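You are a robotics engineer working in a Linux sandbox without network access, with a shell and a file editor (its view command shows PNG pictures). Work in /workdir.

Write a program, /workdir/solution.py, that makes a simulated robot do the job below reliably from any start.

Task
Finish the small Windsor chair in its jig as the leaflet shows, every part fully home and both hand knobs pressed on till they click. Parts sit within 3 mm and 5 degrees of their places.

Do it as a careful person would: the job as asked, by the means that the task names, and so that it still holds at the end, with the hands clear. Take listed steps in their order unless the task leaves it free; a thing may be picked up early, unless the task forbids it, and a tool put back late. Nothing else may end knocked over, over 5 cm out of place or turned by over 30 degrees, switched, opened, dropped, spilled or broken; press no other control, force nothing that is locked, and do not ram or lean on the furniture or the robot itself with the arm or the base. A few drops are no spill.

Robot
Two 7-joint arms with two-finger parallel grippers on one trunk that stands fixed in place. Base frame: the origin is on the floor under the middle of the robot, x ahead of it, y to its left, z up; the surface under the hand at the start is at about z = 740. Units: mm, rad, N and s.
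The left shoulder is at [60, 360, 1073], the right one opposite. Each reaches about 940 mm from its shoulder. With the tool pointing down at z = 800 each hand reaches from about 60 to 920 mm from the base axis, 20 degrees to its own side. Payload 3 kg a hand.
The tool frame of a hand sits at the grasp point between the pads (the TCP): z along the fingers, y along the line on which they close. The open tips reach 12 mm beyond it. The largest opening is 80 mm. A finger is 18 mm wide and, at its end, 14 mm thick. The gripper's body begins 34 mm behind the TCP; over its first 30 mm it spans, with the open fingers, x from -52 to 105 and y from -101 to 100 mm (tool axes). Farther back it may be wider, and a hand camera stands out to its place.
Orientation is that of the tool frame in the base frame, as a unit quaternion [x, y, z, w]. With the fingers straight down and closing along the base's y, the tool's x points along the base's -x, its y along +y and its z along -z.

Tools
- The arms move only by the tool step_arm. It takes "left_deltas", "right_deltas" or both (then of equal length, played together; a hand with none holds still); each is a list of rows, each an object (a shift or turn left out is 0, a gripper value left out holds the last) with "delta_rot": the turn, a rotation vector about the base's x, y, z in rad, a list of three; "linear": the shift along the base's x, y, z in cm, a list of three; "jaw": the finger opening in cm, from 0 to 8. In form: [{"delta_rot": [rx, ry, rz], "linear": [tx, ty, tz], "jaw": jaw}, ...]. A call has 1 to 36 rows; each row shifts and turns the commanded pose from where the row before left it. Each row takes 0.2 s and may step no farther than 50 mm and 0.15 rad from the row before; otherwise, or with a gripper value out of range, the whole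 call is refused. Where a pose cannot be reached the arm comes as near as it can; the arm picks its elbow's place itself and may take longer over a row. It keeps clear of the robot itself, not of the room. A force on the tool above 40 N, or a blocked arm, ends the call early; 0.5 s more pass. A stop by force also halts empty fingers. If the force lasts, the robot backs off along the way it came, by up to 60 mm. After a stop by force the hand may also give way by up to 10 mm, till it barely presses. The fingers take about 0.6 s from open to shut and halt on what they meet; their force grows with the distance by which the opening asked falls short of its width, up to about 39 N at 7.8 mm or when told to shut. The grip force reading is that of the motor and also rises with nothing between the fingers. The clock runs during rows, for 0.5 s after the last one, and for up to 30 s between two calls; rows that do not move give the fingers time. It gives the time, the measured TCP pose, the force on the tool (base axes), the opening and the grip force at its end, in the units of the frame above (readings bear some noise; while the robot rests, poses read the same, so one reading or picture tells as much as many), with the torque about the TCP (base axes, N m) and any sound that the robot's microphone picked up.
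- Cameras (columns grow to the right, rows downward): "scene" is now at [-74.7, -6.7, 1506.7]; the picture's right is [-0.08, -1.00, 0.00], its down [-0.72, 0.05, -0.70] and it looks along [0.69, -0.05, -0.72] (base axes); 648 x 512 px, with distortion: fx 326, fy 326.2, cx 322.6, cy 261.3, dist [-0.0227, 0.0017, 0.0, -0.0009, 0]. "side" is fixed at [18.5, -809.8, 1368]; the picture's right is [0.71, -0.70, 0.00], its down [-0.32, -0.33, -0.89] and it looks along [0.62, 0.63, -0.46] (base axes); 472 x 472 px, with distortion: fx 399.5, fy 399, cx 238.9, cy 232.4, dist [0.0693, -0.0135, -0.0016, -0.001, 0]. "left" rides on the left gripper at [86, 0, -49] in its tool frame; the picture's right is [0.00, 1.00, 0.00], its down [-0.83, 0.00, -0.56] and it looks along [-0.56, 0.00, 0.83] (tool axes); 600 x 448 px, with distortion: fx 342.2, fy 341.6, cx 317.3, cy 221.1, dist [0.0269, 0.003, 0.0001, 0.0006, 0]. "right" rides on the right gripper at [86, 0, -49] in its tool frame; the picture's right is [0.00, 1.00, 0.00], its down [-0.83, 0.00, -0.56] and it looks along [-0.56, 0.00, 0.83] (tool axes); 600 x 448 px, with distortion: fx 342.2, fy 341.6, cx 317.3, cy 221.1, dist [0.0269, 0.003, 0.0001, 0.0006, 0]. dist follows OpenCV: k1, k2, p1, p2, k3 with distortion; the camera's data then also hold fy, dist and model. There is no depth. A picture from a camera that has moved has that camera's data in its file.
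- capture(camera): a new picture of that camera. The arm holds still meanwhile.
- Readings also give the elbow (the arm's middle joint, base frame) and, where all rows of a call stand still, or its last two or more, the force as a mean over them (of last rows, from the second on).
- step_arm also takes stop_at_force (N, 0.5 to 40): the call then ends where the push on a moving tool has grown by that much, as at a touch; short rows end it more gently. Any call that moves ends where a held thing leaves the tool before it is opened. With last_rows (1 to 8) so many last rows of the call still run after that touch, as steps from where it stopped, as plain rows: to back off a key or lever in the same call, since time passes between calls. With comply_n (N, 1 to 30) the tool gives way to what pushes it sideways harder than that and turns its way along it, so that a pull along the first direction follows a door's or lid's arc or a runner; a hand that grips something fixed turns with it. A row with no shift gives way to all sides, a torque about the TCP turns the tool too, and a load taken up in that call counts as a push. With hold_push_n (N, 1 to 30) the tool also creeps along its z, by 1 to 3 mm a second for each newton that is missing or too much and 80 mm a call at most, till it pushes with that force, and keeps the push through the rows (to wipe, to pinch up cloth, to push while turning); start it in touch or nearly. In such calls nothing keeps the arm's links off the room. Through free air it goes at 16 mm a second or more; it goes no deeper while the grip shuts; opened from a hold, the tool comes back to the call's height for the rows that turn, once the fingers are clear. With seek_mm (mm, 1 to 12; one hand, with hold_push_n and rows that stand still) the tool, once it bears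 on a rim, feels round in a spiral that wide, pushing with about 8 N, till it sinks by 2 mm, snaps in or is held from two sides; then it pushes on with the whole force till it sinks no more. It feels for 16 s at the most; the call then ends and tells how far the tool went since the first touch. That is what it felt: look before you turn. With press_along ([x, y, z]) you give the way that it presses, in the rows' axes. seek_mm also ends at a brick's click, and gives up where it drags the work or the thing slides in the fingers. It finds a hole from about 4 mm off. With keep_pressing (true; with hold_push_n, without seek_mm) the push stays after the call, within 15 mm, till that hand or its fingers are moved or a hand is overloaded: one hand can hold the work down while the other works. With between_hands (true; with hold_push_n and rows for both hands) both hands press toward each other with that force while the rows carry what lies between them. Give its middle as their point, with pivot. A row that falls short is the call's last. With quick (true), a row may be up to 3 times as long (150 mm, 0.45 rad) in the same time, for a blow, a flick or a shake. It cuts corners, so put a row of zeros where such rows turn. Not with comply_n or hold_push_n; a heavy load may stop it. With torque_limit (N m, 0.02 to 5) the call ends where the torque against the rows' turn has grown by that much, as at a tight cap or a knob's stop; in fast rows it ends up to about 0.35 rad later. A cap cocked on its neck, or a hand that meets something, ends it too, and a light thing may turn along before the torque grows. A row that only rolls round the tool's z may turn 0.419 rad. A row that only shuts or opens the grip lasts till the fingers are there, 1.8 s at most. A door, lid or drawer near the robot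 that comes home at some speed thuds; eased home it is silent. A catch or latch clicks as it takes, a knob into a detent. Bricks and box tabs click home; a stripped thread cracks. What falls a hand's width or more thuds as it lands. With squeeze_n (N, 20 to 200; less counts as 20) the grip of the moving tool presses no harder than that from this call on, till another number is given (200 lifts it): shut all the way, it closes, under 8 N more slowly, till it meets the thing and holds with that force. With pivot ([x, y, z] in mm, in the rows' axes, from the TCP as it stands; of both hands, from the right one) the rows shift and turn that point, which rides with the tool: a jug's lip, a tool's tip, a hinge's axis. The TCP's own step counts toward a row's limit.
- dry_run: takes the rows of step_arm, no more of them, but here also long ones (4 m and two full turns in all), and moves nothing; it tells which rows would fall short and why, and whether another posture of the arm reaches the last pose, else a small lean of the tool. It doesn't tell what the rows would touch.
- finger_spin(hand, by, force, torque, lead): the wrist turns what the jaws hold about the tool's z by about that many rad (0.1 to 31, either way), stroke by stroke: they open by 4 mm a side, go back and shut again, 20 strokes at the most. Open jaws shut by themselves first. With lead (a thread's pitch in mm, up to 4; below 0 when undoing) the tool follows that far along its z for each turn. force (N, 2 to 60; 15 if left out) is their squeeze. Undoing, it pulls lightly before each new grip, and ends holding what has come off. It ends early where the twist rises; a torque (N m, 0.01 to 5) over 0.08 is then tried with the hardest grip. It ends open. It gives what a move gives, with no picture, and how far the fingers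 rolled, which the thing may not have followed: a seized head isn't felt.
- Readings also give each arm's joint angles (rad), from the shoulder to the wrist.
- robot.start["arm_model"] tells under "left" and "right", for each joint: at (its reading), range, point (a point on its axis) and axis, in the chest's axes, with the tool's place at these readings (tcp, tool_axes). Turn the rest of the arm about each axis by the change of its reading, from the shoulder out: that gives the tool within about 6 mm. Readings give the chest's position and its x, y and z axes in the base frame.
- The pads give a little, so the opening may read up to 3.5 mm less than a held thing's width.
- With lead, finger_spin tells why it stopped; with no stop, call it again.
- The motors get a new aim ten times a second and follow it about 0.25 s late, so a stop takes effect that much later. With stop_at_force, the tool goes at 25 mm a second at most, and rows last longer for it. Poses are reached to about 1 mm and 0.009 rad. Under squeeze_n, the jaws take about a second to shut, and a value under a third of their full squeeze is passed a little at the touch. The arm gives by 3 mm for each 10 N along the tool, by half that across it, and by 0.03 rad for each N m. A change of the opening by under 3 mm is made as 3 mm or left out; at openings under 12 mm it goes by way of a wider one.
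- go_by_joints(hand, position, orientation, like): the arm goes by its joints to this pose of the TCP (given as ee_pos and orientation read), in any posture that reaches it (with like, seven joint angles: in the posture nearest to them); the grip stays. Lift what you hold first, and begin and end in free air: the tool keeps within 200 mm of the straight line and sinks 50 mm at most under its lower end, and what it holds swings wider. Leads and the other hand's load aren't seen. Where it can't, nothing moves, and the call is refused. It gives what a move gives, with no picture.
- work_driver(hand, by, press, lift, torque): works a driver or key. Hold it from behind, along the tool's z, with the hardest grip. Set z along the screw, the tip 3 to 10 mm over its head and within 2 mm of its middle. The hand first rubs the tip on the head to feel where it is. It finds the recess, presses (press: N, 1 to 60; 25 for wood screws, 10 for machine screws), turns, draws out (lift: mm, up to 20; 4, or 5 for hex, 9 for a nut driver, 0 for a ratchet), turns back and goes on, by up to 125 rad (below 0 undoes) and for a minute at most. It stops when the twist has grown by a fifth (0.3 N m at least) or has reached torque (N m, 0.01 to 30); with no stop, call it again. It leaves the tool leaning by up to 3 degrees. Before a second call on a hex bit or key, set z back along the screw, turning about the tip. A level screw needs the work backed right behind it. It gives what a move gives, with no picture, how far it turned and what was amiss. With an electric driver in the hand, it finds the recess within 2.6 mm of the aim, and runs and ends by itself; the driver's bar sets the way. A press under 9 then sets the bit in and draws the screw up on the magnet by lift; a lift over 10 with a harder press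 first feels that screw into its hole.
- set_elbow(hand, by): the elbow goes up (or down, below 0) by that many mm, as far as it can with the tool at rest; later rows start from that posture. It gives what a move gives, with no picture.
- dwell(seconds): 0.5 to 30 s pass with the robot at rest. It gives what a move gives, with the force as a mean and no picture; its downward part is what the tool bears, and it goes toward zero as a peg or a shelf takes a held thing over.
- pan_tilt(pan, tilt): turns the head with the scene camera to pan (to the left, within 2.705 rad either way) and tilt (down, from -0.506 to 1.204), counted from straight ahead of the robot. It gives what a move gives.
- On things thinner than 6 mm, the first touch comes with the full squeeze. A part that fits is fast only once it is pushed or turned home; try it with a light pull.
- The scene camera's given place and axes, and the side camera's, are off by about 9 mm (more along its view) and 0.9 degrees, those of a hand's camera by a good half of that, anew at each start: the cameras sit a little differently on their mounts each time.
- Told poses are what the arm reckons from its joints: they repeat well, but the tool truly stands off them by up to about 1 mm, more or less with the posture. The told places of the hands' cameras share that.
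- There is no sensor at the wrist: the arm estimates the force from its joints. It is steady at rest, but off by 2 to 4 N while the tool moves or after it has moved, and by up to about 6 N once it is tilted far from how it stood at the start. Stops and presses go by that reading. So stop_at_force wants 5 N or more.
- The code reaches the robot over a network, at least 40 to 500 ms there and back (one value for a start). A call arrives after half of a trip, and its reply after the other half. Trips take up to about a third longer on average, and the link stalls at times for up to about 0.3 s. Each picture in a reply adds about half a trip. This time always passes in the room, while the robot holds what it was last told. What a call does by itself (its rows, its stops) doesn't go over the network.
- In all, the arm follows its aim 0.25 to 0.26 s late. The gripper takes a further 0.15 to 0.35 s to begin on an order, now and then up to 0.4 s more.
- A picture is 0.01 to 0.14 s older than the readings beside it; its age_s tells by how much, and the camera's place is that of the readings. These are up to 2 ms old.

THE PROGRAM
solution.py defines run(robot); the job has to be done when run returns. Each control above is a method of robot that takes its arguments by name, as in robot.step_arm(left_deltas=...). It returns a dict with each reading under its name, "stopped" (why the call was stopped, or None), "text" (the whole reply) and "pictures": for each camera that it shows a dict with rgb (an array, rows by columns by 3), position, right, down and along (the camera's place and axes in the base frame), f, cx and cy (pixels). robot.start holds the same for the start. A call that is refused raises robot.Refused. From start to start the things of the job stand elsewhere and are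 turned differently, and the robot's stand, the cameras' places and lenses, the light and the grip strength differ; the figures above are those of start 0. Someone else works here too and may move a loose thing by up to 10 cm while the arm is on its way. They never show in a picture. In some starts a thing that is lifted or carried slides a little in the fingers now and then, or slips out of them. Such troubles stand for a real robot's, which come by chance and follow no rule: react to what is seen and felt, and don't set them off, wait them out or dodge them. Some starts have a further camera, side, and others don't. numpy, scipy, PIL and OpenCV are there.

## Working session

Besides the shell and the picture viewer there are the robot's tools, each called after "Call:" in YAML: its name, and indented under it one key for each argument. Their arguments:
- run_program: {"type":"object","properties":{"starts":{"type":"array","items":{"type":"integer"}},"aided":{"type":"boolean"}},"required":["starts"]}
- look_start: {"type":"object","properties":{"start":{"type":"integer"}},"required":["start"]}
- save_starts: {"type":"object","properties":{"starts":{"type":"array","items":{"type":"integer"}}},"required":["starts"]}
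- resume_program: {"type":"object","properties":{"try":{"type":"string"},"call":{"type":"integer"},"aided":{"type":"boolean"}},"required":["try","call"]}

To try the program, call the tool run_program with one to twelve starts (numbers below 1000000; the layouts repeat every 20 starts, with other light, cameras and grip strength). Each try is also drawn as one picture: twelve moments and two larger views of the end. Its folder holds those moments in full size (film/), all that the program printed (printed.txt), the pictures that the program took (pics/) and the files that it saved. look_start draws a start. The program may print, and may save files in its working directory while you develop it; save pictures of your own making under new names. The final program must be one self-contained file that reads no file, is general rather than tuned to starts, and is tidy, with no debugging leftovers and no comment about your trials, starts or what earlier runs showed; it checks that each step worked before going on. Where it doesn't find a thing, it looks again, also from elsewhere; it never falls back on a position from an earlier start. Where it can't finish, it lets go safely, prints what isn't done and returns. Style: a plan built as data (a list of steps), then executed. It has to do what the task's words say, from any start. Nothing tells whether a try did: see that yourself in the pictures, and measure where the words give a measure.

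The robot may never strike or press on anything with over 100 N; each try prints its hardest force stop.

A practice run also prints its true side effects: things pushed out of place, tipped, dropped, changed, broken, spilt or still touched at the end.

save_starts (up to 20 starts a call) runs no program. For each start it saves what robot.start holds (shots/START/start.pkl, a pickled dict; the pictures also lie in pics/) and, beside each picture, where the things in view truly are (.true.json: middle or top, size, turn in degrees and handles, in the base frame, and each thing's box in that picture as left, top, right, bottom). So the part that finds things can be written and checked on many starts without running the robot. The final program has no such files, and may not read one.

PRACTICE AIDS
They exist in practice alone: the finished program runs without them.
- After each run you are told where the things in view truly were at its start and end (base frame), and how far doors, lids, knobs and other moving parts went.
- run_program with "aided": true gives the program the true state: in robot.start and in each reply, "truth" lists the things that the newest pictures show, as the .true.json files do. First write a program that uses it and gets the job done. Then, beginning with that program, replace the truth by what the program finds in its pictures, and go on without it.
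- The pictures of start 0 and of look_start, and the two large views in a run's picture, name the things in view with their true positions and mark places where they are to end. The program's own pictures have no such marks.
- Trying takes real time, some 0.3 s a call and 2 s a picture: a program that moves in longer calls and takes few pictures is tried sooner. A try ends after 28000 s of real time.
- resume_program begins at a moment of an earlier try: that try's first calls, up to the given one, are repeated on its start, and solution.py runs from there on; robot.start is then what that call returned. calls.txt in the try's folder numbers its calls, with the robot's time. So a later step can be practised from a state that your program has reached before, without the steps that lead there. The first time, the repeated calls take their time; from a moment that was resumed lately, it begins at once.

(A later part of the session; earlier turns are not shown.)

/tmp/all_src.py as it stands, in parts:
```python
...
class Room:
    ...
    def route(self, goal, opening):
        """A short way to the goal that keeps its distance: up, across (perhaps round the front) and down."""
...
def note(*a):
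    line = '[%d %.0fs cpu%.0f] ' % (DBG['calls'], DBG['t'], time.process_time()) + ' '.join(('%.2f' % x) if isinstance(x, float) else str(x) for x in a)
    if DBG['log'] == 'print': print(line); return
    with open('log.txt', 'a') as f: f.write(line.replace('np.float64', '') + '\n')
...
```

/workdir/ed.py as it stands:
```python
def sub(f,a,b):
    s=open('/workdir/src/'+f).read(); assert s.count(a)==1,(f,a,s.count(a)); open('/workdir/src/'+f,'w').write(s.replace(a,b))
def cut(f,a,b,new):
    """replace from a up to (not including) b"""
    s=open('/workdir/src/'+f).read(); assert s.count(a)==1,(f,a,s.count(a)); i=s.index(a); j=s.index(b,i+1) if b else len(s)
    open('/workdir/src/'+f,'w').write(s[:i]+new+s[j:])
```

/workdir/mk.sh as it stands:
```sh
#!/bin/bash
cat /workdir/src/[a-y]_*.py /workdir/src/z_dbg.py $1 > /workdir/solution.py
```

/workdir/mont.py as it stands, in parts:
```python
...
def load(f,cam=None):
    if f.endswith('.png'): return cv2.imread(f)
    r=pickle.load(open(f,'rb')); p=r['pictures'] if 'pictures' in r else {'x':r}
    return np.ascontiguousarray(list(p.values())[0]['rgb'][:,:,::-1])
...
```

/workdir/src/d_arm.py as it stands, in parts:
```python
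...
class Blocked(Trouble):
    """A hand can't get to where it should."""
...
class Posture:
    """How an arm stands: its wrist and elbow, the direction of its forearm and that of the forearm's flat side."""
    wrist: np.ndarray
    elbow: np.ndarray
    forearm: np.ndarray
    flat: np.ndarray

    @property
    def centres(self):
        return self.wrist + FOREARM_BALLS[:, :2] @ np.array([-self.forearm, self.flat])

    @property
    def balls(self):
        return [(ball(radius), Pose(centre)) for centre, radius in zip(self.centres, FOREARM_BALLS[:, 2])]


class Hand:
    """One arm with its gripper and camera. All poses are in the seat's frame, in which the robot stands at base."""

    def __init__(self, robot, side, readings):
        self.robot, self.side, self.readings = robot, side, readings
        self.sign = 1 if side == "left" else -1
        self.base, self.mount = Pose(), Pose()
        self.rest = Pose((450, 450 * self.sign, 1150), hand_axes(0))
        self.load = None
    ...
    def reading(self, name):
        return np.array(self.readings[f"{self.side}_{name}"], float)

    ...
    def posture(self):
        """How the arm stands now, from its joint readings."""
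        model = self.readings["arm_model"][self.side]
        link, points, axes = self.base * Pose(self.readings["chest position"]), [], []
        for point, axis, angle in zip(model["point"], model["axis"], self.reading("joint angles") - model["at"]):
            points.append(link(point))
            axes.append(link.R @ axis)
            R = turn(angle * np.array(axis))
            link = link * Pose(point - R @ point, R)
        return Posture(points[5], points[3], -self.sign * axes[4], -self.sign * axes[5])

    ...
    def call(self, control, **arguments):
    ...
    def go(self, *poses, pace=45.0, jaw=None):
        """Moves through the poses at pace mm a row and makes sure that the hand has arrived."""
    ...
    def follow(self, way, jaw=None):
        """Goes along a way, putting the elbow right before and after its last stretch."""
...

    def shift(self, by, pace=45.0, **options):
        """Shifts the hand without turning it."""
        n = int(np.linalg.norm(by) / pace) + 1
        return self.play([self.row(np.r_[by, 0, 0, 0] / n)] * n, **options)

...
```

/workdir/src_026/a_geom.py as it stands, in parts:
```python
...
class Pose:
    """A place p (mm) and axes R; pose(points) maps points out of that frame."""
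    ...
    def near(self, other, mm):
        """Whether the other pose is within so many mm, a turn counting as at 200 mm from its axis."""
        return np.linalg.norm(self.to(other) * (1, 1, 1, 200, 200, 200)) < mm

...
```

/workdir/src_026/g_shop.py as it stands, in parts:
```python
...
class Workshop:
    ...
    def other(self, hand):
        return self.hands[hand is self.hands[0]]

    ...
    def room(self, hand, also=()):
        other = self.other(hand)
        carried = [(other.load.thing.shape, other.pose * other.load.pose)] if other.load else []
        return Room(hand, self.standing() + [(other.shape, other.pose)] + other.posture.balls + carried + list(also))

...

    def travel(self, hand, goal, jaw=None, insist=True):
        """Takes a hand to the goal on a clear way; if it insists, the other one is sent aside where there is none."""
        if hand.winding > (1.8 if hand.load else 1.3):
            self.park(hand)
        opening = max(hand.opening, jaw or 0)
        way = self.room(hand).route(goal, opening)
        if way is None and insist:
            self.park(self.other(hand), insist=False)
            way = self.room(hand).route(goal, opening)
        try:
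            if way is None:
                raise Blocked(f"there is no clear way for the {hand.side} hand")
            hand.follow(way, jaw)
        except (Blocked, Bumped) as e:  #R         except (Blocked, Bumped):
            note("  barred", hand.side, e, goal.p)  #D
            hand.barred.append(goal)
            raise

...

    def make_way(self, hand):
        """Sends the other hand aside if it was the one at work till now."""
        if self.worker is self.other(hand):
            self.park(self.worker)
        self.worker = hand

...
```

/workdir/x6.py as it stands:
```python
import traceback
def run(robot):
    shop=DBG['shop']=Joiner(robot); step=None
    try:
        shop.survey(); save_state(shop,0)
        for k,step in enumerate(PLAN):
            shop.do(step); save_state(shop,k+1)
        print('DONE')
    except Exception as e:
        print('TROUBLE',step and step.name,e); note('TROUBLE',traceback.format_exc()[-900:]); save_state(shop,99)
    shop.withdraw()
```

```bash
cd /workdir; cat > t.py <<'E'
from ed import *
cut('d_arm.py','''    @property
    def winding(self):''','''    def shift(self, by''','''    @property
    def winding(self):
        """How far the upper arm or the forearm has turned about itself."""
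        joints = np.abs(self.reading("joint angles"))
        return max(joints[2], joints[4] - 0.9)

    def unwind(self):
        """Goes to the place of rest by the joints, so that the arm is straight again; this needs free air."""
        try:
            self.call("go_by_joints", hand=self.side, position=list(self.rest.p), like=self.model["at"],
                      orientation=list(Rotation.from_matrix(self.rest.R).as_quat()))
        except Trouble as e:  #R         except Trouble:
            note("  unwind refused", e)  #D
            self.go(self.base * self.rest)
        note("  unwound", self.side, self.reading("joint angles"))  #D

''')
sub('d_arm.py','''        model = self.readings["arm_model"][self.side]
        link, points, axes''','''        model = self.model
        link, points, axes''')
sub('d_arm.py','''    @property
    def pose(self):
        return self.base * Pose(self.reading("ee_pos")''','''    @property
    def model(self):
        return self.readings["arm_model"][self.side]

    @property
    def pose(self):
        return self.base * Pose(self.reading("ee_pos")''')
cut('g_shop.py','''    def travel(self, hand''','''    def make_way(self''','''    def find_way(self, hand, goal, opening, parking=()):
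        """A clear way to the goal; while there is none, the given hands are sent to rest one after the other."""
        way = self.room(hand).route(goal, opening)
        for parked in parking:
            if way is None:
                self.park(parked, insist=False)
                way = self.room(hand).route(goal, opening)
        return way

    def travel(self, hand, goal, jaw=None, insist=True):
        """Takes a hand to the goal on a clear way; if it insists, room is made for that."""
        if hand.winding > (1.8 if hand.load else 1.3):
            self.park(hand)
        way = self.find_way(hand, goal, max(hand.opening, jaw or 0), [self.other(hand), hand] * insist)
        try:
            if way is None:
                raise Blocked(f"there is no clear way for the {hand.side} hand")
            hand.follow(way, jaw)
        except (Blocked, Bumped) as e:  #R         except (Blocked, Bumped):
            note("  barred", hand.side, e, goal.p)  #D
            hand.barred.append(goal)
            raise

    def park(self, hand, insist=True):
        """Takes a hand to its place of rest; if it insists, the other one goes first where it is in the way."""
        goal = hand.base * hand.rest
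        if not hand.pose.near(goal, 10):
            if way := self.find_way(hand, goal, hand.opening, [self.other(hand)] * insist):
                with suppress(Blocked):
                    hand.follow(way)
            else:
                note("  no way to park", hand.side)  #D
                hand.shift(max(0, goal.p[2] - hand.pose.p[2]) * Z)
        if hand.winding > 0.6 or not hand.pose.near(goal, 10):
            hand.unwind()

''')
E
python t.py; sed -n 1,40p src/a_geom.py; python -c "
import pickle
m=pickle.load(open('/workdir/shots/0/start.pkl','rb'))['arm_model']; print(type(m['left']['at']), m['left']['at'])"; grep -n "def near" -A4 src/a_geom.py
```

```text
"""Finishes the small Windsor chair in its jig, in the order that the leaflet shows."""
import copy
import heapq
from dataclasses import dataclass, replace
from functools import cache, cached_property, partial
from itertools import islice, product

import cv2
import numpy as np
from scipy import fft, ndimage
from scipy.optimize import least_squares
from scipy.spatial import Delaunay, cKDTree
from scipy.spatial.transform import Rotation

X, Y, Z = np.eye(3)


# ---------------------------------------------------------------- poses

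def unit(v):
    v = np.asarray(v, float)
    return v / np.maximum(np.linalg.norm(v, axis=-1, keepdims=True), 1e-12)


def turn(rotvec):
    return Rotation.from_rotvec(rotvec).as_matrix()


def about(axis, degrees):
    return turn(np.asarray(axis, float) * np.radians(degrees))


def either_way(*amounts):
    return [0] + [sign * amount for amount in amounts for sign in (1, -1)]


def wrap(degrees):
    return (degrees + 180) % 360 - 180


<class 'list'> [0.18274, -0.22462, 0.10943, 2.22809, 0.02758, 1.13621, 0.27855]
83:    def near(self, other, mm):
84-        """Whether the other pose is within so many mm, a turn counting as at 200 mm from its axis."""
85-        return np.linalg.norm(self.to(other) * (1, 1, 1, 200, 200, 200)) < mm
86-
87-    @property
```

```bash
cd /workdir; sed -i 's/^from dataclasses import dataclass, replace/from contextlib import suppress\nfrom dataclasses import dataclass, replace/' src/a_geom.py; for f in runs/*/log.txt; do if ! grep -q DROPPED $f && grep -q "slipped out" $f; then echo $f $(grep -m1 "slipped out" $f | cut -c1-100); fi; done; echo; for r in $(ls runs | cut -d_ -f1 | sort -u); do echo -n "$r:$(ls -d runs/${r}_* | wc -l)/$(grep -l 'STATE 19' runs/${r}_*/log.txt 2>/dev/null | wc -l) "; done; cat hook.py; cat x8.py
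```

```text
runs/022_start130/log.txt [688 874s cpu79] RETRY crest rail 1 of 1 the crest rail slipped out of the fingers
runs/025_start208/log.txt [377 550s cpu61] RETRY short spindle 1 of 4 the short spindle slipped out of the fingers
runs/025_start215/log.txt [156 207s cpu33] RETRY wedge 2 of 4 the wedge slipped out of the fingers

002:1/0 003:1/0 004:1/0 005:1/0 006:1/0 007:1/0 008:1/0 009:1/0 010:4/0 011:10/0 012:4/0 013:1/0 014:1/0 015:1/0 016:1/1 017:12/2 018:1/0 019:10/9 020:1/0 021:1/0 022:12/9 023:1/0 024:8/0 025:12/5 026:10/5 import traceback
_play=Hand.play; DROP=dict(on=False,rng=None,left=0)
def play(self,rows,**o):
    if self.load and DROP['on'] and not o and len(rows)>2:
        k=DROP['left']; DROP['left']-=len(rows)
        if k<len(rows)-1:
            DROP['on']=False; rows=[dict(r) for r in rows[:k+3]]; rows[k]['jaw']=(self.opening+12)/10
            self.call('step_arm',**{self.side+'_deltas':rows+[{'jaw':0}]}); note('DROPPED',self.load.thing.kind.name,self.pose.p)
            return _play(self,[{}])
    return _play(self,rows,**o)
Hand.play=play
def doom(robot):
    if DROP['rng'] is None: DROP['rng']=np.random.default_rng(int(abs(robot.start['pictures']['scene']['rgb'].astype(int).sum())))
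    DROP['on']=True; DROP['left']=int(DROP['rng'].integers(2,24))
import traceback
_play=Hand.play; DROP=dict(on=False,rng=None,left=0)
def play(self,rows,**o):
    if self.load and DROP['on'] and not o and len(rows)>2:
        k=DROP['left']; DROP['left']-=len(rows)
        if k<len(rows)-1:
            DROP['on']=False; rows=[dict(r) for r in rows[:k+3]]; rows[k]['jaw']=(self.opening+12)/10
            self.call('step_arm',**{self.side+'_deltas':rows+[{'jaw':0}]}); note('DROPPED',self.load.thing.kind.name,self.pose.p)
            return _play(self,[{}])
    return _play(self,rows,**o)
Hand.play=play
def doom(robot):
    if DROP['rng'] is None: DROP['rng']=np.random.default_rng(int(abs(robot.start['pictures']['scene']['rgb'].astype(int).sum())))
    DROP['on']=True; DROP['left']=int(DROP['rng'].integers(2,24))

def run(robot):
    shop=DBG['shop']=Joiner(robot)
    shop.survey(); save_state(shop,0); doom(robot); DROP['on']=False; rng=DROP['rng']
    doomed={int(rng.integers(a,b)) for a,b in [(0,4),(4,9),(9,13),(13,15),(15,16),(16,18),(18,19)]}
    for k,step in enumerate(PLAN):
        if not shop.loose(step.kind): continue
        if k in doomed: doom(robot)
        try:
            shop.do(step); save_state(shop,k+1)
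            if k in doomed: print('OK','(no drop)'*DROP['on'])
            DROP['on']=False
        except Exception as e:
            print('FAIL',step.name,e); note('TROUBLE',traceback.format_exc()[-500:]); save_state(shop,99)
            DROP['on']=False; shop.withdraw()
            shop.things=[t for t in shop.things if not (t.lost and not t.home)]
            for t in shop.things:
                if t.fallen and not t.home: t.kind=None
            if step.kind is RAIL: break
    shop.withdraw()
```

```bash
cd /workdir; ./mk.sh x6.py; python -c "import solution"; cat stats.py
```

```text
import re,glob,sys,collections,numpy as np
S=collections.defaultdict(lambda:collections.defaultdict(list))
for f in sorted(glob.glob(f'runs/{sys.argv[1]}_*/log.txt')):
    kind=None; st=f.split('/')[1]
    for l in open(f):
        m=re.search(r'== ([a-z ]+?)( \d of \d)? (left|right) ',l)
        if m: kind=m.group(1); S[kind]['n'].append(1); name=l.split('== ')[1][:22]
        if not kind: continue
        if 'in hand' in l:
            sh=float(l.split('in hand ')[1].split()[0]); mv=np.array(re.search(r'moved \[([^\]]*)\]',l).group(1).split(),float)
            S[kind]['share'].append(sh); S[kind]['mv'].append(mv)
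            if sh<0.5 or abs(mv[2])>2 or np.abs(mv[:2]).max()>2.5 or np.abs(mv[3:]).max()>2: print(st,name,l[:6],sh,mv)
        if 'lowered' in l: S[kind]['low'].append(float(l.split('lowered ')[1].split()[0]))
        if 'pushed' in l: S[kind]['push'].append(float(l.split('} ')[1].split()[0]))
        if 'seek_mm' in l and 'pushed' in l: print(st,name,l.strip()[:100])
        if '] set' in l:
            S[kind]['set'].append(float(l.split('set ')[1].split()[0])); S[kind]['off'].append(np.array(re.search(r'off \[([^\]]*)\]',l).group(1).split(),float))
np.set_printoptions(suppress=True,linewidth=200,precision=2)
q=lambda a: np.percentile(a,[0,10,50,90,100]) if len(a) else None
for k,d in S.items():
    print(k,len(d['n']),'share',q(d['share']),'low',q(d['low']),'push',q(d['push']),'\n   set',q(d['set']),'offz',q([o[2] for o in d['off']]),'offxy',q([np.hypot(*o[:2]) for o in d['off']]))
```

Call:
run_program:
  starts: [230,231,232,233,234,235,236,237,238,239,245,247]

```text
start 230: the program ran to its end; ended at 1342 s after 999 calls; force stops 2, the hardest at 40 N; side effects: none; picture: runs/027_start230/film.png
truly, at the start (base frame, mm): long spindle middle [685.0, 253.0, 835.0], turned -99.0 degrees; long spindle middle [678.0, 209.0, 835.0], turned -99.0 degrees; long spindle middle [671.0, 164.0, 835.0], turned -99.0 degrees; long spindle middle [665.0, 120.0, 835.0], turned -99.0 degrees; long spindle middle [658.0, 75.0, 835.0], turned -99.0 degrees; short spindle middle [627.0, 239.0, 789.0], turned -99.0 degrees; short spindle middle [620.0, 195.0, 789.0], turned -99.0 degrees; short spindle middle [614.0, 150.0, 789.0], turned -99.0 degrees; short spindle middle [607.0, 106.0, 789.0], turned -99.0 degrees; arm post middle [569.0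, 225.0, 793.0], turned -99.0 degrees; arm post middle [556.0, 136.0, 793.0], turned -99.0 degrees; bent arm rail middle [605.0, -422.0, 752.0], turned -171.0 degrees; curved crest rail middle [441.0, -397.0, 755.0], turned -92.0 degrees; walnut leg wedge middle [426.0, 281.0, 759.0], turned -127.0 degrees; walnut leg wedge middle [401.0, 249.0, 759.0], turned -127.0 degrees; walnut leg wedge middle [377.0, 218.0, 759.0], turned -127.0 degrees
truly, at the end (base frame, mm): long spindle middle [596.0, -44.0, 946.0], turned -128.0 degrees; long spindle middle [611.0, -70.0, 946.0], turned -161.0 degrees; long spindle middle [617.0, -101.0, 946.0], turned 180.0 degrees; long spindle middle [611.0, -131.0, 946.0], turned 162.0 degrees; long spindle middle [596.0, -157.0, 946.0], turned -162.0 degrees; short spindle middle [568.0, -179.0, 900.0], turned 26.0 degrees; short spindle middle [568.0, -22.0, 900.0], turned -9.0 degrees; short spindle middle [535.0, -13.0, 900.0], turned -116.0 degrees; short spindle middle [534.0, -188.0, 900.0], turned -38.0 degrees; arm post middle [492.0, -12.0, 904.0], turned -124.0 degrees; arm post middle [492.0, -188.0, 905.0], turned -98.0 degrees; bent arm rail middle [550.0, -100.0, 937.0], turned -90.0 degrees; curved crest rail middle [599.0, -101.0, 1035.0], turned -90.0 degrees; walnut leg wedge middle [554.0, -137.0, 877.0], turned -90.0 degrees; walnut leg wedge middle [554.0, -64.0, 877.0], turned 90.0 degrees; walnut leg wedge middle [470.0, -153.0, 878.0], turned -90.0 degrees
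wedge 2 of 4: the wedge slipped out of the fingers
wedge 2 of 4: the wedge isn't where it was
wedge 2 of 4: the wedge wasn't gripped
wedge 2 of 4: the wedge can't be got between the fingers
arm rail: the arm rail slipped out of the fingers
DONE

start 231: the program ran to its end; ended at 921 s after 666 calls; force stops 0; side effects: none; picture: runs/027_start231/film.png
truly, at the start (base frame, mm): long spindle middle [735.0, 253.0, 835.0], turned -92.0 degrees; long spindle middle [734.0, 208.0, 835.0], turned -92.0 degrees; long spindle middle [732.0, 163.0, 835.0], turned -92.0 degrees; long spindle middle [731.0, 118.0, 835.0], turned -92.0 degrees; long spindle middle [730.0, 73.0, 835.0], turned -92.0 degrees; short spindle middle [679.0, 232.0, 789.0], turned -92.0 degrees; short spindle middle [678.0, 187.0, 789.0], turned -92.0 degrees; short spindle middle [677.0, 142.0, 789.0], turned -92.0 degrees; short spindle middle [676.0, 97.0, 789.0], turned -92.0 degrees; arm post middle [624.0, 211.0, 793.0], turned -92.0 degrees; arm post middle [621.0, 121.0, 793.0], turned -92.0 degrees; bent arm rail middle [694.0, -383.0, 749.0], turned 60.0 degrees; curved crest rail middle [464.0, -330.0, 755.0], turned -93.0 degrees; walnut leg wedge middle [498.0, 271.0, 759.0], turned -88.0 degrees; walnut leg wedge middle [499.0, 231.0, 759.0], turned -88.0 degrees; walnut leg wedge middle [500.0, 191.0, 759.0], turned -88.0 degrees
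truly, at the end (base frame, mm): long spindle middle [711.0, -70.0, 946.0], turned -126.0 degrees; long spindle middle [696.0, -44.0, 946.0], turned -104.0 degrees; long spindle middle [716.0, -100.0, 946.0], turned -167.0 degrees; long spindle middle [711.0, -130.0, 946.0], turned -175.0 degrees; long spindle middle [695.0, -157.0, 946.0], turned -134.0 degrees; short spindle middle [668.0, -178.0, 900.0], turned 6.0 degrees; short spindle middle [668.0, -22.0, 900.0], turned 0.0 degrees; short spindle middle [634.0, -188.0, 900.0], turned -12.0 degrees; arm post middle [592.0, -11.0, 905.0], turned -110.0 degrees; arm post middle [592.0, -188.0, 904.0], turned -94.0 degrees; bent arm rail middle [649.0, -100.0, 937.0], turned -90.0 degrees; curved crest rail middle [698.0, -100.0, 1035.0], turned -90.0 degrees; walnut leg wedge middle [570.0, -47.0, 878.0], turned -90.0 degrees; walnut leg wedge middle [570.0, -152.0, 878.0], turned -90.0 degrees; walnut leg wedge middle [654.0, -64.0, 877.0], turned -90.0 degrees; walnut leg wedge middle [654.0, -136.0, 877.0], turned -90.0 degrees
DONE

start 232: the program ran to its end; ended at 379 s after 237 calls; force stops 0; side effects: none; picture: runs/027_start232/film.png
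truly, at the start (base frame, mm): long spindle middle [611.0, 227.0, 835.0], turned -93.0 degrees; long spindle middle [609.0, 182.0, 835.0], turned -93.0 degrees; long spindle middle [606.0, 137.0, 835.0], turned -93.0 degrees; long spindle middle [604.0, 92.0, 835.0], turned -93.0 degrees; long spindle middle [601.0, 48.0, 835.0], turned -93.0 degrees; short spindle middle [555.0, 208.0, 789.0], turned -93.0 degrees; short spindle middle [553.0, 163.0, 789.0], turned -93.0 degrees; short spindle middle [550.0, 118.0, 789.0], turned -93.0 degrees; short spindle middle [548.0, 73.0, 789.0], turned -93.0 degrees; arm post middle [499.0, 188.0, 793.0], turned -93.0 degrees; arm post middle [494.0, 98.0, 793.0], turned -93.0 degrees; bent arm rail middle [609.0, -470.0, 754.0], turned 88.0 degrees; curved crest rail middle [411.0, -514.0, 755.0], turned 146.0 degrees; walnut leg wedge middle [388.0, 130.0, 759.0], turned -85.0 degrees; walnut leg wedge middle [392.0, 90.0, 759.0], turned -85.0 degrees; walnut leg wedge middle [396.0, 50.0, 759.0], turned -85.0 degrees
truly, at the end (base frame, mm): long spindle middle [611.0, 227.0, 835.0], turned -93.0 degrees; long spindle middle [609.0, 182.0, 835.0], turned -93.0 degrees; long spindle middle [606.0, 137.0, 835.0], turned -93.0 degrees; long spindle middle [604.0, 92.0, 835.0], turned -93.0 degrees; long spindle middle [601.0, 48.0, 835.0], turned -93.0 degrees; short spindle middle [555.0, 208.0, 789.0], turned -93.0 degrees; short spindle middle [553.0, 163.0, 789.0], turned -93.0 degrees; short spindle middle [550.0, 118.0, 789.0], turned -93.0 degrees; short spindle middle [548.0, 73.0, 789.0], turned -93.0 degrees; arm post middle [499.0, 188.0, 793.0], turned -93.0 degrees; arm post middle [494.0, 98.0, 793.0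], turned -93.0 degrees; bent arm rail middle [609.0, -470.0, 754.0], turned 88.0 degrees; curved crest rail middle [411.0, -514.0, 755.0], turned 146.0 degrees; walnut leg wedge middle [520.0, -202.0, 878.0], turned -90.0 degrees; walnut leg wedge middle [604.0, -114.0, 877.0], turned -90.0 degrees; walnut leg wedge middle [508.0, -12.0, 742.0], turned -87.0 degrees
wedge 2 of 4: the wedge slipped out of the fingers
TROUBLE wedge 4 of 4 neither hand can take the wedge to its place

start 233: the program ran to its end; ended at 942 s after 586 calls; force stops 1, the hardest at 40 N; side effects: none; picture: runs/027_start233/film.png
truly, at the start (base frame, mm): long spindle middle [664.0, 256.0, 835.0], turned -104.0 degrees; long spindle middle [653.0, 212.0, 835.0], turned -104.0 degrees; long spindle middle [642.0, 169.0, 835.0], turned -104.0 degrees; long spindle middle [631.0, 125.0, 835.0], turned -104.0 degrees; long spindle middle [620.0, 81.0, 835.0], turned -104.0 degrees; short spindle middle [605.0, 247.0, 789.0], turned -104.0 degrees; short spindle middle [594.0, 204.0, 789.0], turned -104.0 degrees; short spindle middle [584.0, 160.0, 789.0], turned -104.0 degrees; short spindle middle [573.0, 116.0, 789.0], turned -104.0 degrees; arm post middle [547.0, 239.0, 793.0], turned -104.0 degrees; arm post middle [525.0, 152.0, 793.0], turned -104.0 degrees; bent arm rail middle [621.0, -368.0, 758.0], turned -88.0 degrees; curved crest rail middle [435.0, -495.0, 755.0], turned -165.0 degrees; walnut leg wedge middle [417.0, 284.0, 759.0], turned -93.0 degrees; walnut leg wedge middle [415.0, 244.0, 759.0], turned -93.0 degrees; walnut leg wedge middle [412.0, 204.0, 759.0], turned -93.0 degrees
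truly, at the end (base frame, mm): long spindle middle [664.0, 256.0, 835.0], turned -104.0 degrees; long spindle middle [653.0, 212.0, 835.0], turned -104.0 degrees; long spindle middle [642.0, 169.0, 835.0], turned -104.0 degrees; long spindle middle [377.0, -304.0, 745.0], turned 179.0 degrees; long spindle middle [645.0, -157.0, 946.0], turned -149.0 degrees; short spindle middle [605.0, 247.0, 789.0], turned -104.0 degrees; short spindle middle [594.0, 204.0, 789.0], turned -104.0 degrees; short spindle middle [584.0, 160.0, 789.0], turned -104.0 degrees; short spindle middle [573.0, 117.0, 789.0], turned -104.0 degrees; arm post middle [547.0, 239.0, 793.0], turned -104.0 degrees; arm post middle [525.0, 152.0, 793.0], turned -104.0 degrees; bent arm rail middle [621.0, -368.0, 758.0], turned -88.0 degrees; curved crest rail middle [435.0, -495.0, 755.0], turned -165.0 degrees; walnut leg wedge middle [520.0, -48.0, 878.0], turned -90.0 degrees; walnut leg wedge middle [520.0, -152.0, 878.0], turned -90.0 degrees; walnut leg wedge middle [604.0, -65.0, 878.0], turned -90.0 degrees
long spindle 2 of 5: the long spindle slipped out of the fingers
long spindle 2 of 5: the long spindle can't be got between the fingers
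long spindle 2 of 5: the long spindle can't be got between the fingers
long spindle 2 of 5: the long spindle can't be got between the fingers
long spindle 2 of 5: the long spindle can't be got between the fingers
long spindle 2 of 5: the long spindle can't be got between the fingers
long spindle 2 of 5: the long spindle can't be got between the fingers
long spindle 2 of 5: the long spindle can't be got between the fingers
TROUBLE long spindle 2 of 5 long spindle 2 of 5 failed 9 times

start 234: the program ran to its end; ended at 939 s after 710 calls; force stops 0; side effects: none; picture: runs/027_start234/film.png
truly, at the start (base frame, mm): long spindle middle [543.0, 323.0, 835.0], turned -88.0 degrees; long spindle middle [545.0, 278.0, 835.0], turned -88.0 degrees; long spindle middle [546.0, 233.0, 835.0], turned -88.0 degrees; long spindle middle [548.0, 188.0, 835.0], turned -88.0 degrees; long spindle middle [549.0, 143.0, 835.0], turned -88.0 degrees; short spindle middle [489.0, 298.0, 789.0], turned -88.0 degrees; short spindle middle [491.0, 253.0, 789.0], turned -88.0 degrees; short spindle middle [492.0, 208.0, 789.0], turned -88.0 degrees; short spindle middle [494.0, 164.0, 789.0], turned -88.0 degrees; arm post middle [435.0, 274.0, 793.0], turned -88.0 degrees; arm post middle [438.0, 184.0, 793.0], turned -88.0 degrees; bent arm rail middle [592.0, -384.0, 756.0], turned 173.0 degrees; curved crest rail middle [421.0, -296.0, 755.0], turned -74.0 degrees; walnut leg wedge middle [338.0, 286.0, 759.0], turned -73.0 degrees; walnut leg wedge middle [349.0, 247.0, 759.0], turned -73.0 degrees; walnut leg wedge middle [361.0, 209.0, 759.0], turned -73.0 degrees
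truly, at the end (base frame, mm): long spindle middle [611.0, -80.0, 946.0], turned -139.0 degrees; long spindle middle [617.0, -50.0, 946.0], turned -120.0 degrees; long spindle middle [611.0, -20.0, 946.0], turned -95.0 degrees; long spindle middle [596.0, 7.0, 946.0], turned -96.0 degrees; long spindle middle [596.0, -107.0, 946.0], turned -71.0 degrees; short spindle middle [568.0, -128.0, 900.0], turned 28.0 degrees; short spindle middle [568.0, 28.0, 900.0], turned -18.0 degrees; short spindle middle [535.0, 38.0, 900.0], turned -116.0 degrees; short spindle middle [534.0, -138.0, 900.0], turned -37.0 degrees; arm post middle [492.0, 38.0, 904.0], turned -111.0 degrees; arm post middle [492.0, -138.0, 904.0], turned -99.0 degrees; bent arm rail middle [550.0, -50.0, 937.0], turned -90.0 degrees; curved crest rail middle [599.0, -49.0, 1035.0], turned -90.0 degrees; walnut leg wedge middle [470.0, 2.0, 878.0], turned -90.0 degrees; walnut leg wedge middle [470.0, -102.0, 878.0], turned -90.0 degrees; walnut leg wedge middle [554.0, -86.0, 877.0], turned -90.0 degrees
DONE

start 235: the program ran to its end; ended at 1005 s after 688 calls; force stops 0; side effects: none; picture: runs/027_start235/film.png
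truly, at the start (base frame, mm): long spindle middle [500.0, 433.0, 835.0], turned -68.0 degrees; long spindle middle [517.0, 391.0, 835.0], turned -68.0 degrees; long spindle middle [534.0, 349.0, 835.0], turned -68.0 degrees; long spindle middle [550.0, 308.0, 835.0], turned -68.0 degrees; long spindle middle [567.0, 266.0, 835.0], turned -68.0 degrees; short spindle middle [457.0, 392.0, 789.0], turned -68.0 degrees; short spindle middle [474.0, 350.0, 789.0], turned -68.0 degrees; short spindle middle [491.0, 308.0, 789.0], turned -68.0 degrees; short spindle middle [508.0, 266.0, 789.0], turned -68.0 degrees; arm post middle [415.0, 350.0, 793.0], turned -68.0 degrees; arm post middle [448.0, 267.0, 793.0], turned -68.0 degrees; bent arm rail middle [534.0, -245.0, 758.0], turned -93.0 degrees; curved crest rail middle [334.0, -166.0, 755.0], turned -62.0 degrees; walnut leg wedge middle [306.0, 419.0, 759.0], turned -88.0 degrees; walnut leg wedge middle [307.0, 380.0, 759.0], turned -88.0 degrees; walnut leg wedge middle [308.0, 340.0, 759.0], turned -88.0 degrees
truly, at the end (base frame, mm): long spindle middle [545.0, 106.0, 946.0], turned -123.0 degrees; long spindle middle [560.0, 80.0, 946.0], turned -159.0 degrees; long spindle middle [566.0, 50.0, 946.0], turned 180.0 degrees; long spindle middle [560.0, 20.0, 946.0], turned -36.0 degrees; long spindle middle [545.0, -7.0, 946.0], turned -69.0 degrees; short spindle middle [517.0, -29.0, 900.0], turned 38.0 degrees; short spindle middle [518.0, 128.0, 900.0], turned -19.0 degrees; short spindle middle [483.0, -38.0, 900.0], turned -16.0 degrees; arm post middle [442.0, 138.0, 904.0], turned -86.0 degrees; arm post middle [441.0, -38.0, 904.0], turned -127.0 degrees; bent arm rail middle [499.0,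 50.0, 937.0], turned -90.0 degrees; curved crest rail middle [548.0, 50.0, 1035.0], turned -90.0 degrees; walnut leg wedge middle [420.0, 102.0, 878.0], turned -90.0 degrees; walnut leg wedge middle [419.0, -2.0, 878.0], turned -90.0 degrees; walnut leg wedge middle [503.0, 86.0, 877.0], turned -90.0 degrees; walnut leg wedge middle [503.0, 14.0, 877.0], turned -90.0 degrees
DONE

start 236: the program ran to its end; ended at 869 s after 664 calls; force stops 0; side effects: none; picture: runs/027_start236/film.png
truly, at the start (base frame, mm): long spindle middle [579.0, 332.0, 835.0], turned -75.0 degrees; long spindle middle [591.0, 289.0, 835.0], turned -75.0 degrees; long spindle middle [602.0, 245.0, 835.0], turned -75.0 degrees; long spindle middle [614.0, 202.0, 835.0], turned -75.0 degrees; long spindle middle [625.0, 158.0, 835.0], turned -75.0 degrees; short spindle middle [532.0, 296.0, 789.0], turned -75.0 degrees; short spindle middle [543.0, 253.0, 789.0], turned -75.0 degrees; short spindle middle [555.0, 209.0, 789.0], turned -75.0 degrees; short spindle middle [567.0, 166.0, 789.0], turned -75.0 degrees; arm post middle [484.0, 260.0, 793.0], turned -75.0 degrees; arm post middle [508.0, 173.0, 793.0], turned -75.0 degrees; bent arm rail middle [655.0, -363.0, 751.0], turned -128.0 degrees; curved crest rail middle [485.0, -330.0, 755.0], turned -90.0 degrees; walnut leg wedge middle [408.0, 322.0, 759.0], turned -90.0 degrees; walnut leg wedge middle [408.0, 282.0, 759.0], turned -90.0 degrees; walnut leg wedge middle [408.0, 242.0, 759.0], turned -90.0 degrees
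truly, at the end (base frame, mm): long spindle middle [646.0, -107.0, 946.0], turned -95.0 degrees; long spindle middle [661.0, -80.0, 946.0], turned -140.0 degrees; long spindle middle [666.0, -50.0, 946.0], turned -116.0 degrees; long spindle middle [661.0, -20.0, 946.0], turned -92.0 degrees; long spindle middle [646.0, 6.0, 946.0], turned -86.0 degrees; short spindle middle [618.0, -129.0, 900.0], turned 34.0 degrees; short spindle middle [618.0, 28.0, 900.0], turned -6.0 degrees; short spindle middle [584.0, -138.0, 900.0], turned -9.0 degrees; short spindle middle [584.0, 38.0, 900.0], turned 30.0 degrees; arm post middle [542.0, 38.0, 905.0], turned -90.0 degrees; arm post middle [542.0, -138.0, 904.0], turned -79.0 degrees; bent arm rail middle [599.0, -50.0, 937.0], turned -90.0 degrees; curved crest rail middle [649.0, -51.0, 1035.0], turned -90.0 degrees; walnut leg wedge middle [604.0, -14.0, 877.0], turned -90.0 degrees; walnut leg wedge middle [520.0, 2.0, 878.0], turned -90.0 degrees; walnut leg wedge middle [520.0, -102.0, 878.0], turned -90.0 degrees
DONE

start 237: the program ran to its end; ended at 938 s after 652 calls; force stops 0; side effects: none; picture: runs/027_start237/film.png
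truly, at the start (base frame, mm): long spindle middle [786.0, 404.0, 835.0], turned -89.0 degrees; long spindle middle [787.0, 359.0, 835.0], turned -89.0 degrees; long spindle middle [788.0, 314.0, 835.0], turned -89.0 degrees; long spindle middle [790.0, 269.0, 835.0], turned -89.0 degrees; long spindle middle [791.0, 224.0, 835.0], turned -89.0 degrees; short spindle middle [732.0, 380.0, 789.0], turned -89.0 degrees; short spindle middle [733.0, 335.0, 789.0], turned -89.0 degrees; short spindle middle [734.0, 290.0, 789.0], turned -89.0 degrees; short spindle middle [735.0, 245.0, 789.0], turned -89.0 degrees; arm post middle [677.0, 356.0, 793.0], turned -89.0 degrees; arm post middle [680.0, 266.0, 793.0], turned -89.0 degrees; bent arm rail middle [790.0, -284.0, 752.0], turned 40.0 degrees; curved crest rail middle [509.0, -249.0, 755.0], turned -91.0 degrees; walnut leg wedge middle [609.0, 350.0, 759.0], turned -109.0 degrees; walnut leg wedge middle [596.0, 312.0, 759.0], turned -109.0 degrees; walnut leg wedge middle [583.0, 274.0, 759.0], turned -109.0 degrees
truly, at the end (base frame, mm): long spindle middle [745.0, 56.0, 946.0], turned -113.0 degrees; long spindle middle [761.0, 30.0, 946.0], turned -147.0 degrees; long spindle middle [766.0, 0.0, 946.0], turned -170.0 degrees; long spindle middle [761.0, -30.0, 946.0], turned -180.0 degrees; long spindle middle [745.0, -57.0, 946.0], turned -126.0 degrees; short spindle middle [718.0, -79.0, 900.0], turned 28.0 degrees; short spindle middle [718.0, 78.0, 900.0], turned -7.0 degrees; short spindle middle [684.0, -88.0, 900.0], turned -12.0 degrees; short spindle middle [684.0, 88.0, 900.0], turned -101.0 degrees; arm post middle [642.0, 88.0, 904.0], turned -118.0 degrees; arm post middle [642.0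, -88.0, 904.0], turned -97.0 degrees; bent arm rail middle [699.0, 0.0, 937.0], turned -90.0 degrees; curved crest rail middle [748.0, -1.0, 1035.0], turned -90.0 degrees; walnut leg wedge middle [620.0, 52.0, 878.0], turned -90.0 degrees; walnut leg wedge middle [620.0, -52.0, 878.0], turned -90.0 degrees; walnut leg wedge middle [704.0, 36.0, 877.0], turned -90.0 degrees
DONE

start 238: the program ran to its end; ended at 880 s after 712 calls; force stops 0; side effects: none; picture: runs/027_start238/film.png
truly, at the start (base frame, mm): long spindle middle [606.0, 326.0, 835.0], turned -114.0 degrees; long spindle middle [588.0, 285.0, 835.0], turned -114.0 degrees; long spindle middle [570.0, 244.0, 835.0], turned -114.0 degrees; long spindle middle [551.0, 203.0, 835.0], turned -114.0 degrees; long spindle middle [533.0, 162.0, 835.0], turned -114.0 degrees; short spindle middle [547.0, 328.0, 789.0], turned -114.0 degrees; short spindle middle [529.0, 287.0, 789.0], turned -114.0 degrees; short spindle middle [510.0, 246.0, 789.0], turned -114.0 degrees; short spindle middle [492.0, 205.0, 789.0], turned -114.0 degrees; arm post middle [488.0, 330.0, 793.0], turned -114.0 degrees; arm post middle [451.0, 248.0, 793.0], turned -114.0 degrees; bent arm rail middle [557.0, -279.0, 758.0], turned -95.0 degrees; curved crest rail middle [348.0, -169.0, 755.0], turned -92.0 degrees; walnut leg wedge middle [359.0, 298.0, 759.0], turned -99.0 degrees; walnut leg wedge middle [353.0, 259.0, 759.0], turned -99.0 degrees; walnut leg wedge middle [346.0, 219.0, 759.0], turned -99.0 degrees
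truly, at the end (base frame, mm): long spindle middle [595.0, 57.0, 946.0], turned -139.0 degrees; long spindle middle [611.0, 31.0, 946.0], turned -160.0 degrees; long spindle middle [616.0, 0.0, 946.0], turned 176.0 degrees; long spindle middle [611.0, -30.0, 946.0], turned 159.0 degrees; long spindle middle [596.0, -56.0, 946.0], turned -163.0 degrees; short spindle middle [568.0, -78.0, 900.0], turned 38.0 degrees; short spindle middle [568.0, 79.0, 900.0], turned -8.0 degrees; short spindle middle [534.0, 88.0, 900.0], turned -118.0 degrees; short spindle middle [534.0, -88.0, 900.0], turned -166.0 degrees; arm post middle [492.0, -88.0, 904.0], turned -167.0 degrees; arm post middle [492.0, 88.0, 905.0], turned -121.0 degrees; bent arm rail middle [549.0, 0.0, 937.0], turned -90.0 degrees; curved crest rail middle [599.0, 1.0, 1035.0], turned -90.0 degrees; walnut leg wedge middle [554.0, 36.0, 877.0], turned -90.0 degrees; walnut leg wedge middle [554.0, -36.0, 878.0], turned -90.0 degrees; walnut leg wedge middle [470.0, 52.0, 878.0], turned -90.0 degrees
DONE

start 239: the program ran to its end; ended at 1004 s after 687 calls; force stops 0; side effects: none; picture: runs/027_start239/film.png
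truly, at the start (base frame, mm): long spindle middle [640.0, 261.0, 835.0], turned -101.0 degrees; long spindle middle [631.0, 217.0, 835.0], turned -101.0 degrees; long spindle middle [623.0, 173.0, 835.0], turned -101.0 degrees; long spindle middle [614.0, 129.0, 835.0], turned -101.0 degrees; long spindle middle [605.0, 85.0, 835.0], turned -101.0 degrees; short spindle middle [582.0, 250.0, 789.0], turned -101.0 degrees; short spindle middle [573.0, 206.0, 789.0], turned -101.0 degrees; short spindle middle [564.0, 162.0, 789.0], turned -101.0 degrees; short spindle middle [556.0, 118.0, 789.0], turned -101.0 degrees; arm post middle [523.0, 239.0, 793.0], turned -101.0 degrees; arm post middle [506.0, 150.0, 793.0], turned -101.0 degrees; bent arm rail middle [533.0, -424.0, 758.0], turned -75.0 degrees; curved crest rail middle [360.0, -305.0, 755.0], turned -93.0 degrees; walnut leg wedge middle [388.0, 260.0, 759.0], turned -96.0 degrees; walnut leg wedge middle [383.0, 220.0, 759.0], turned -96.0 degrees; walnut hand knob middle [390.0, -89.0, 748.0], turned -29.0 degrees
truly, at the end (base frame, mm): long spindle middle [596.0, -43.0, 946.0], turned -130.0 degrees; long spindle middle [611.0, -70.0, 946.0], turned -162.0 degrees; long spindle middle [616.0, -100.0, 946.0], turned -179.0 degrees; long spindle middle [611.0, -130.0, 946.0], turned 158.0 degrees; long spindle middle [596.0, -157.0, 946.0], turned -158.0 degrees; short spindle middle [568.0, -178.0, 900.0], turned 29.0 degrees; short spindle middle [568.0, -22.0, 900.0], turned -18.0 degrees; short spindle middle [534.0, -12.0, 900.0], turned -119.0 degrees; short spindle middle [535.0, -188.0, 900.0], turned -41.0 degrees; arm post middle [492.0, -13.0, 904.0], turned -130.0 degrees; arm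 post middle [493.0, -188.0, 904.0], turned -98.0 degrees; bent arm rail middle [549.0, -100.0, 937.0], turned -90.0 degrees; curved crest rail middle [599.0, -100.0, 1035.0], turned -90.0 degrees; walnut leg wedge middle [470.0, -49.0, 878.0], turned -90.0 degrees; walnut leg wedge middle [470.0, -153.0, 878.0], turned -90.0 degrees; walnut hand knob middle [493.0, -188.0, 952.0], turned -37.0 degrees
DONE

start 245: the program ran to its end; ended at 1261 s after 778 calls; force stops 1, the hardest at 40 N; side effects: none; picture: runs/027_start245/film.png
truly, at the start (base frame, mm): long spindle middle [638.0, 184.0, 835.0], turned -112.0 degrees; long spindle middle [621.0, 142.0, 835.0], turned -112.0 degrees; long spindle middle [605.0, 101.0, 835.0], turned -112.0 degrees; long spindle middle [588.0, 59.0, 835.0], turned -112.0 degrees; long spindle middle [571.0, 17.0, 835.0], turned -112.0 degrees; short spindle middle [579.0, 184.0, 789.0], turned -112.0 degrees; short spindle middle [562.0, 142.0, 789.0], turned -112.0 degrees; short spindle middle [545.0, 100.0, 789.0], turned -112.0 degrees; short spindle middle [528.0, 58.0, 789.0], turned -112.0 degrees; arm post middle [519.0, 183.0, 793.0], turned -112.0 degrees; arm post middle [486.0, 100.0, 793.0], turned -112.0 degrees; bent arm rail middle [547.0, -473.0, 754.0], turned -90.0 degrees; curved crest rail middle [386.0, -453.0, 755.0], turned -114.0 degrees; walnut leg wedge middle [336.0, 229.0, 759.0], turned -80.0 degrees; walnut leg wedge middle [343.0, 190.0, 759.0], turned -80.0 degrees; walnut leg wedge middle [350.0, 150.0, 759.0], turned -80.0 degrees
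truly, at the end (base frame, mm): long spindle middle [545.0, -94.0, 946.0], turned -132.0 degrees; long spindle middle [560.0, -121.0, 946.0], turned -158.0 degrees; long spindle middle [566.0, -151.0, 946.0], turned 180.0 degrees; long spindle middle [561.0, -181.0, 946.0], turned 156.0 degrees; long spindle middle [545.0, -207.0, 946.0], turned -169.0 degrees; short spindle middle [518.0, -229.0, 900.0], turned 29.0 degrees; short spindle middle [517.0, -72.0, 900.0], turned -18.0 degrees; short spindle middle [484.0, -63.0, 900.0], turned -120.0 degrees; short spindle middle [484.0, -239.0, 900.0], turned -39.0 degrees; arm post middle [441.0, -63.0, 904.0], turned -130.0 degrees; arm post middle [442.0, -239.0, 905.0], turned -98.0 degrees; bent arm rail middle [499.0, -151.0, 937.0], turned -90.0 degrees; curved crest rail middle [548.0, -151.0, 1035.0], turned -90.0 degrees; walnut leg wedge middle [420.0, -99.0, 878.0], turned -90.0 degrees; walnut leg wedge middle [420.0, -203.0, 878.0], turned -90.0 degrees; walnut leg wedge middle [504.0, -115.0, 877.0], turned -90.0 degrees
short spindle 2 of 4: the short spindle can't be made out in the fingers
hand knob 2 of 2: the hand knob isn't where it was
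hand knob 2 of 2: the hand knob can't be made out in the fingers
DONE

start 247: the program ran to its end; ended at 1002 s after 766 calls; force stops 0; side effects: none; picture: runs/027_start247/film.png
truly, at the start (base frame, mm): long spindle middle [715.0, 430.0, 835.0], turned -66.0 degrees; long spindle middle [734.0, 389.0, 835.0], turned -66.0 degrees; long spindle middle [752.0, 348.0, 835.0], turned -66.0 degrees; long spindle middle [771.0, 307.0, 835.0], turned -66.0 degrees; long spindle middle [789.0, 266.0, 835.0], turned -66.0 degrees; short spindle middle [674.0, 387.0, 789.0], turned -66.0 degrees; short spindle middle [693.0, 346.0, 789.0], turned -66.0 degrees; short spindle middle [712.0, 305.0, 789.0], turned -66.0 degrees; short spindle middle [730.0, 264.0, 789.0], turned -66.0 degrees; arm post middle [634.0, 344.0, 793.0], turned -66.0 degrees; arm post middle [671.0, 262.0, 793.0], turned -66.0 degrees; bent arm rail middle [604.0, -256.0, 758.0], turned -83.0 degrees; curved crest rail middle [441.0, -39.0, 755.0], turned 127.0 degrees; walnut leg wedge middle [499.0, 359.0, 759.0], turned -109.0 degrees; walnut leg wedge middle [486.0, 322.0, 759.0], turned -109.0 degrees; walnut leg wedge middle [473.0, 284.0, 759.0], turned -109.0 degrees
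truly, at the end (base frame, mm): long spindle middle [695.0, -7.0, 946.0], turned -88.0 degrees; long spindle middle [710.0, 20.0, 946.0], turned -135.0 degrees; long spindle middle [716.0, 50.0, 946.0], turned -115.0 degrees; long spindle middle [710.0, 80.0, 946.0], turned -99.0 degrees; long spindle middle [695.0, 106.0, 946.0], turned -81.0 degrees; short spindle middle [668.0, -29.0, 900.0], turned 35.0 degrees; short spindle middle [667.0, 128.0, 900.0], turned -6.0 degrees; short spindle middle [633.0, 137.0, 900.0], turned -111.0 degrees; short spindle middle [634.0, -38.0, 900.0], turned -43.0 degrees; arm post middle [592.0, -39.0, 905.0], turned -99.0 degrees; arm post middle [591.0, 137.0, 904.0], turned -118.0 degrees; bent arm rail middle [649.0, 50.0, 937.0], turned -90.0 degrees; curved crest rail middle [698.0, 50.0, 1035.0], turned -90.0 degrees; walnut leg wedge middle [653.0, 14.0, 877.0], turned -90.0 degrees; walnut leg wedge middle [653.0, 85.0, 877.0], turned -90.0 degrees; walnut leg wedge middle [570.0, -3.0, 878.0], turned -90.0 degrees
hand knob 1 of 2: the hand knob can't be made out in the fingers
DONE
```

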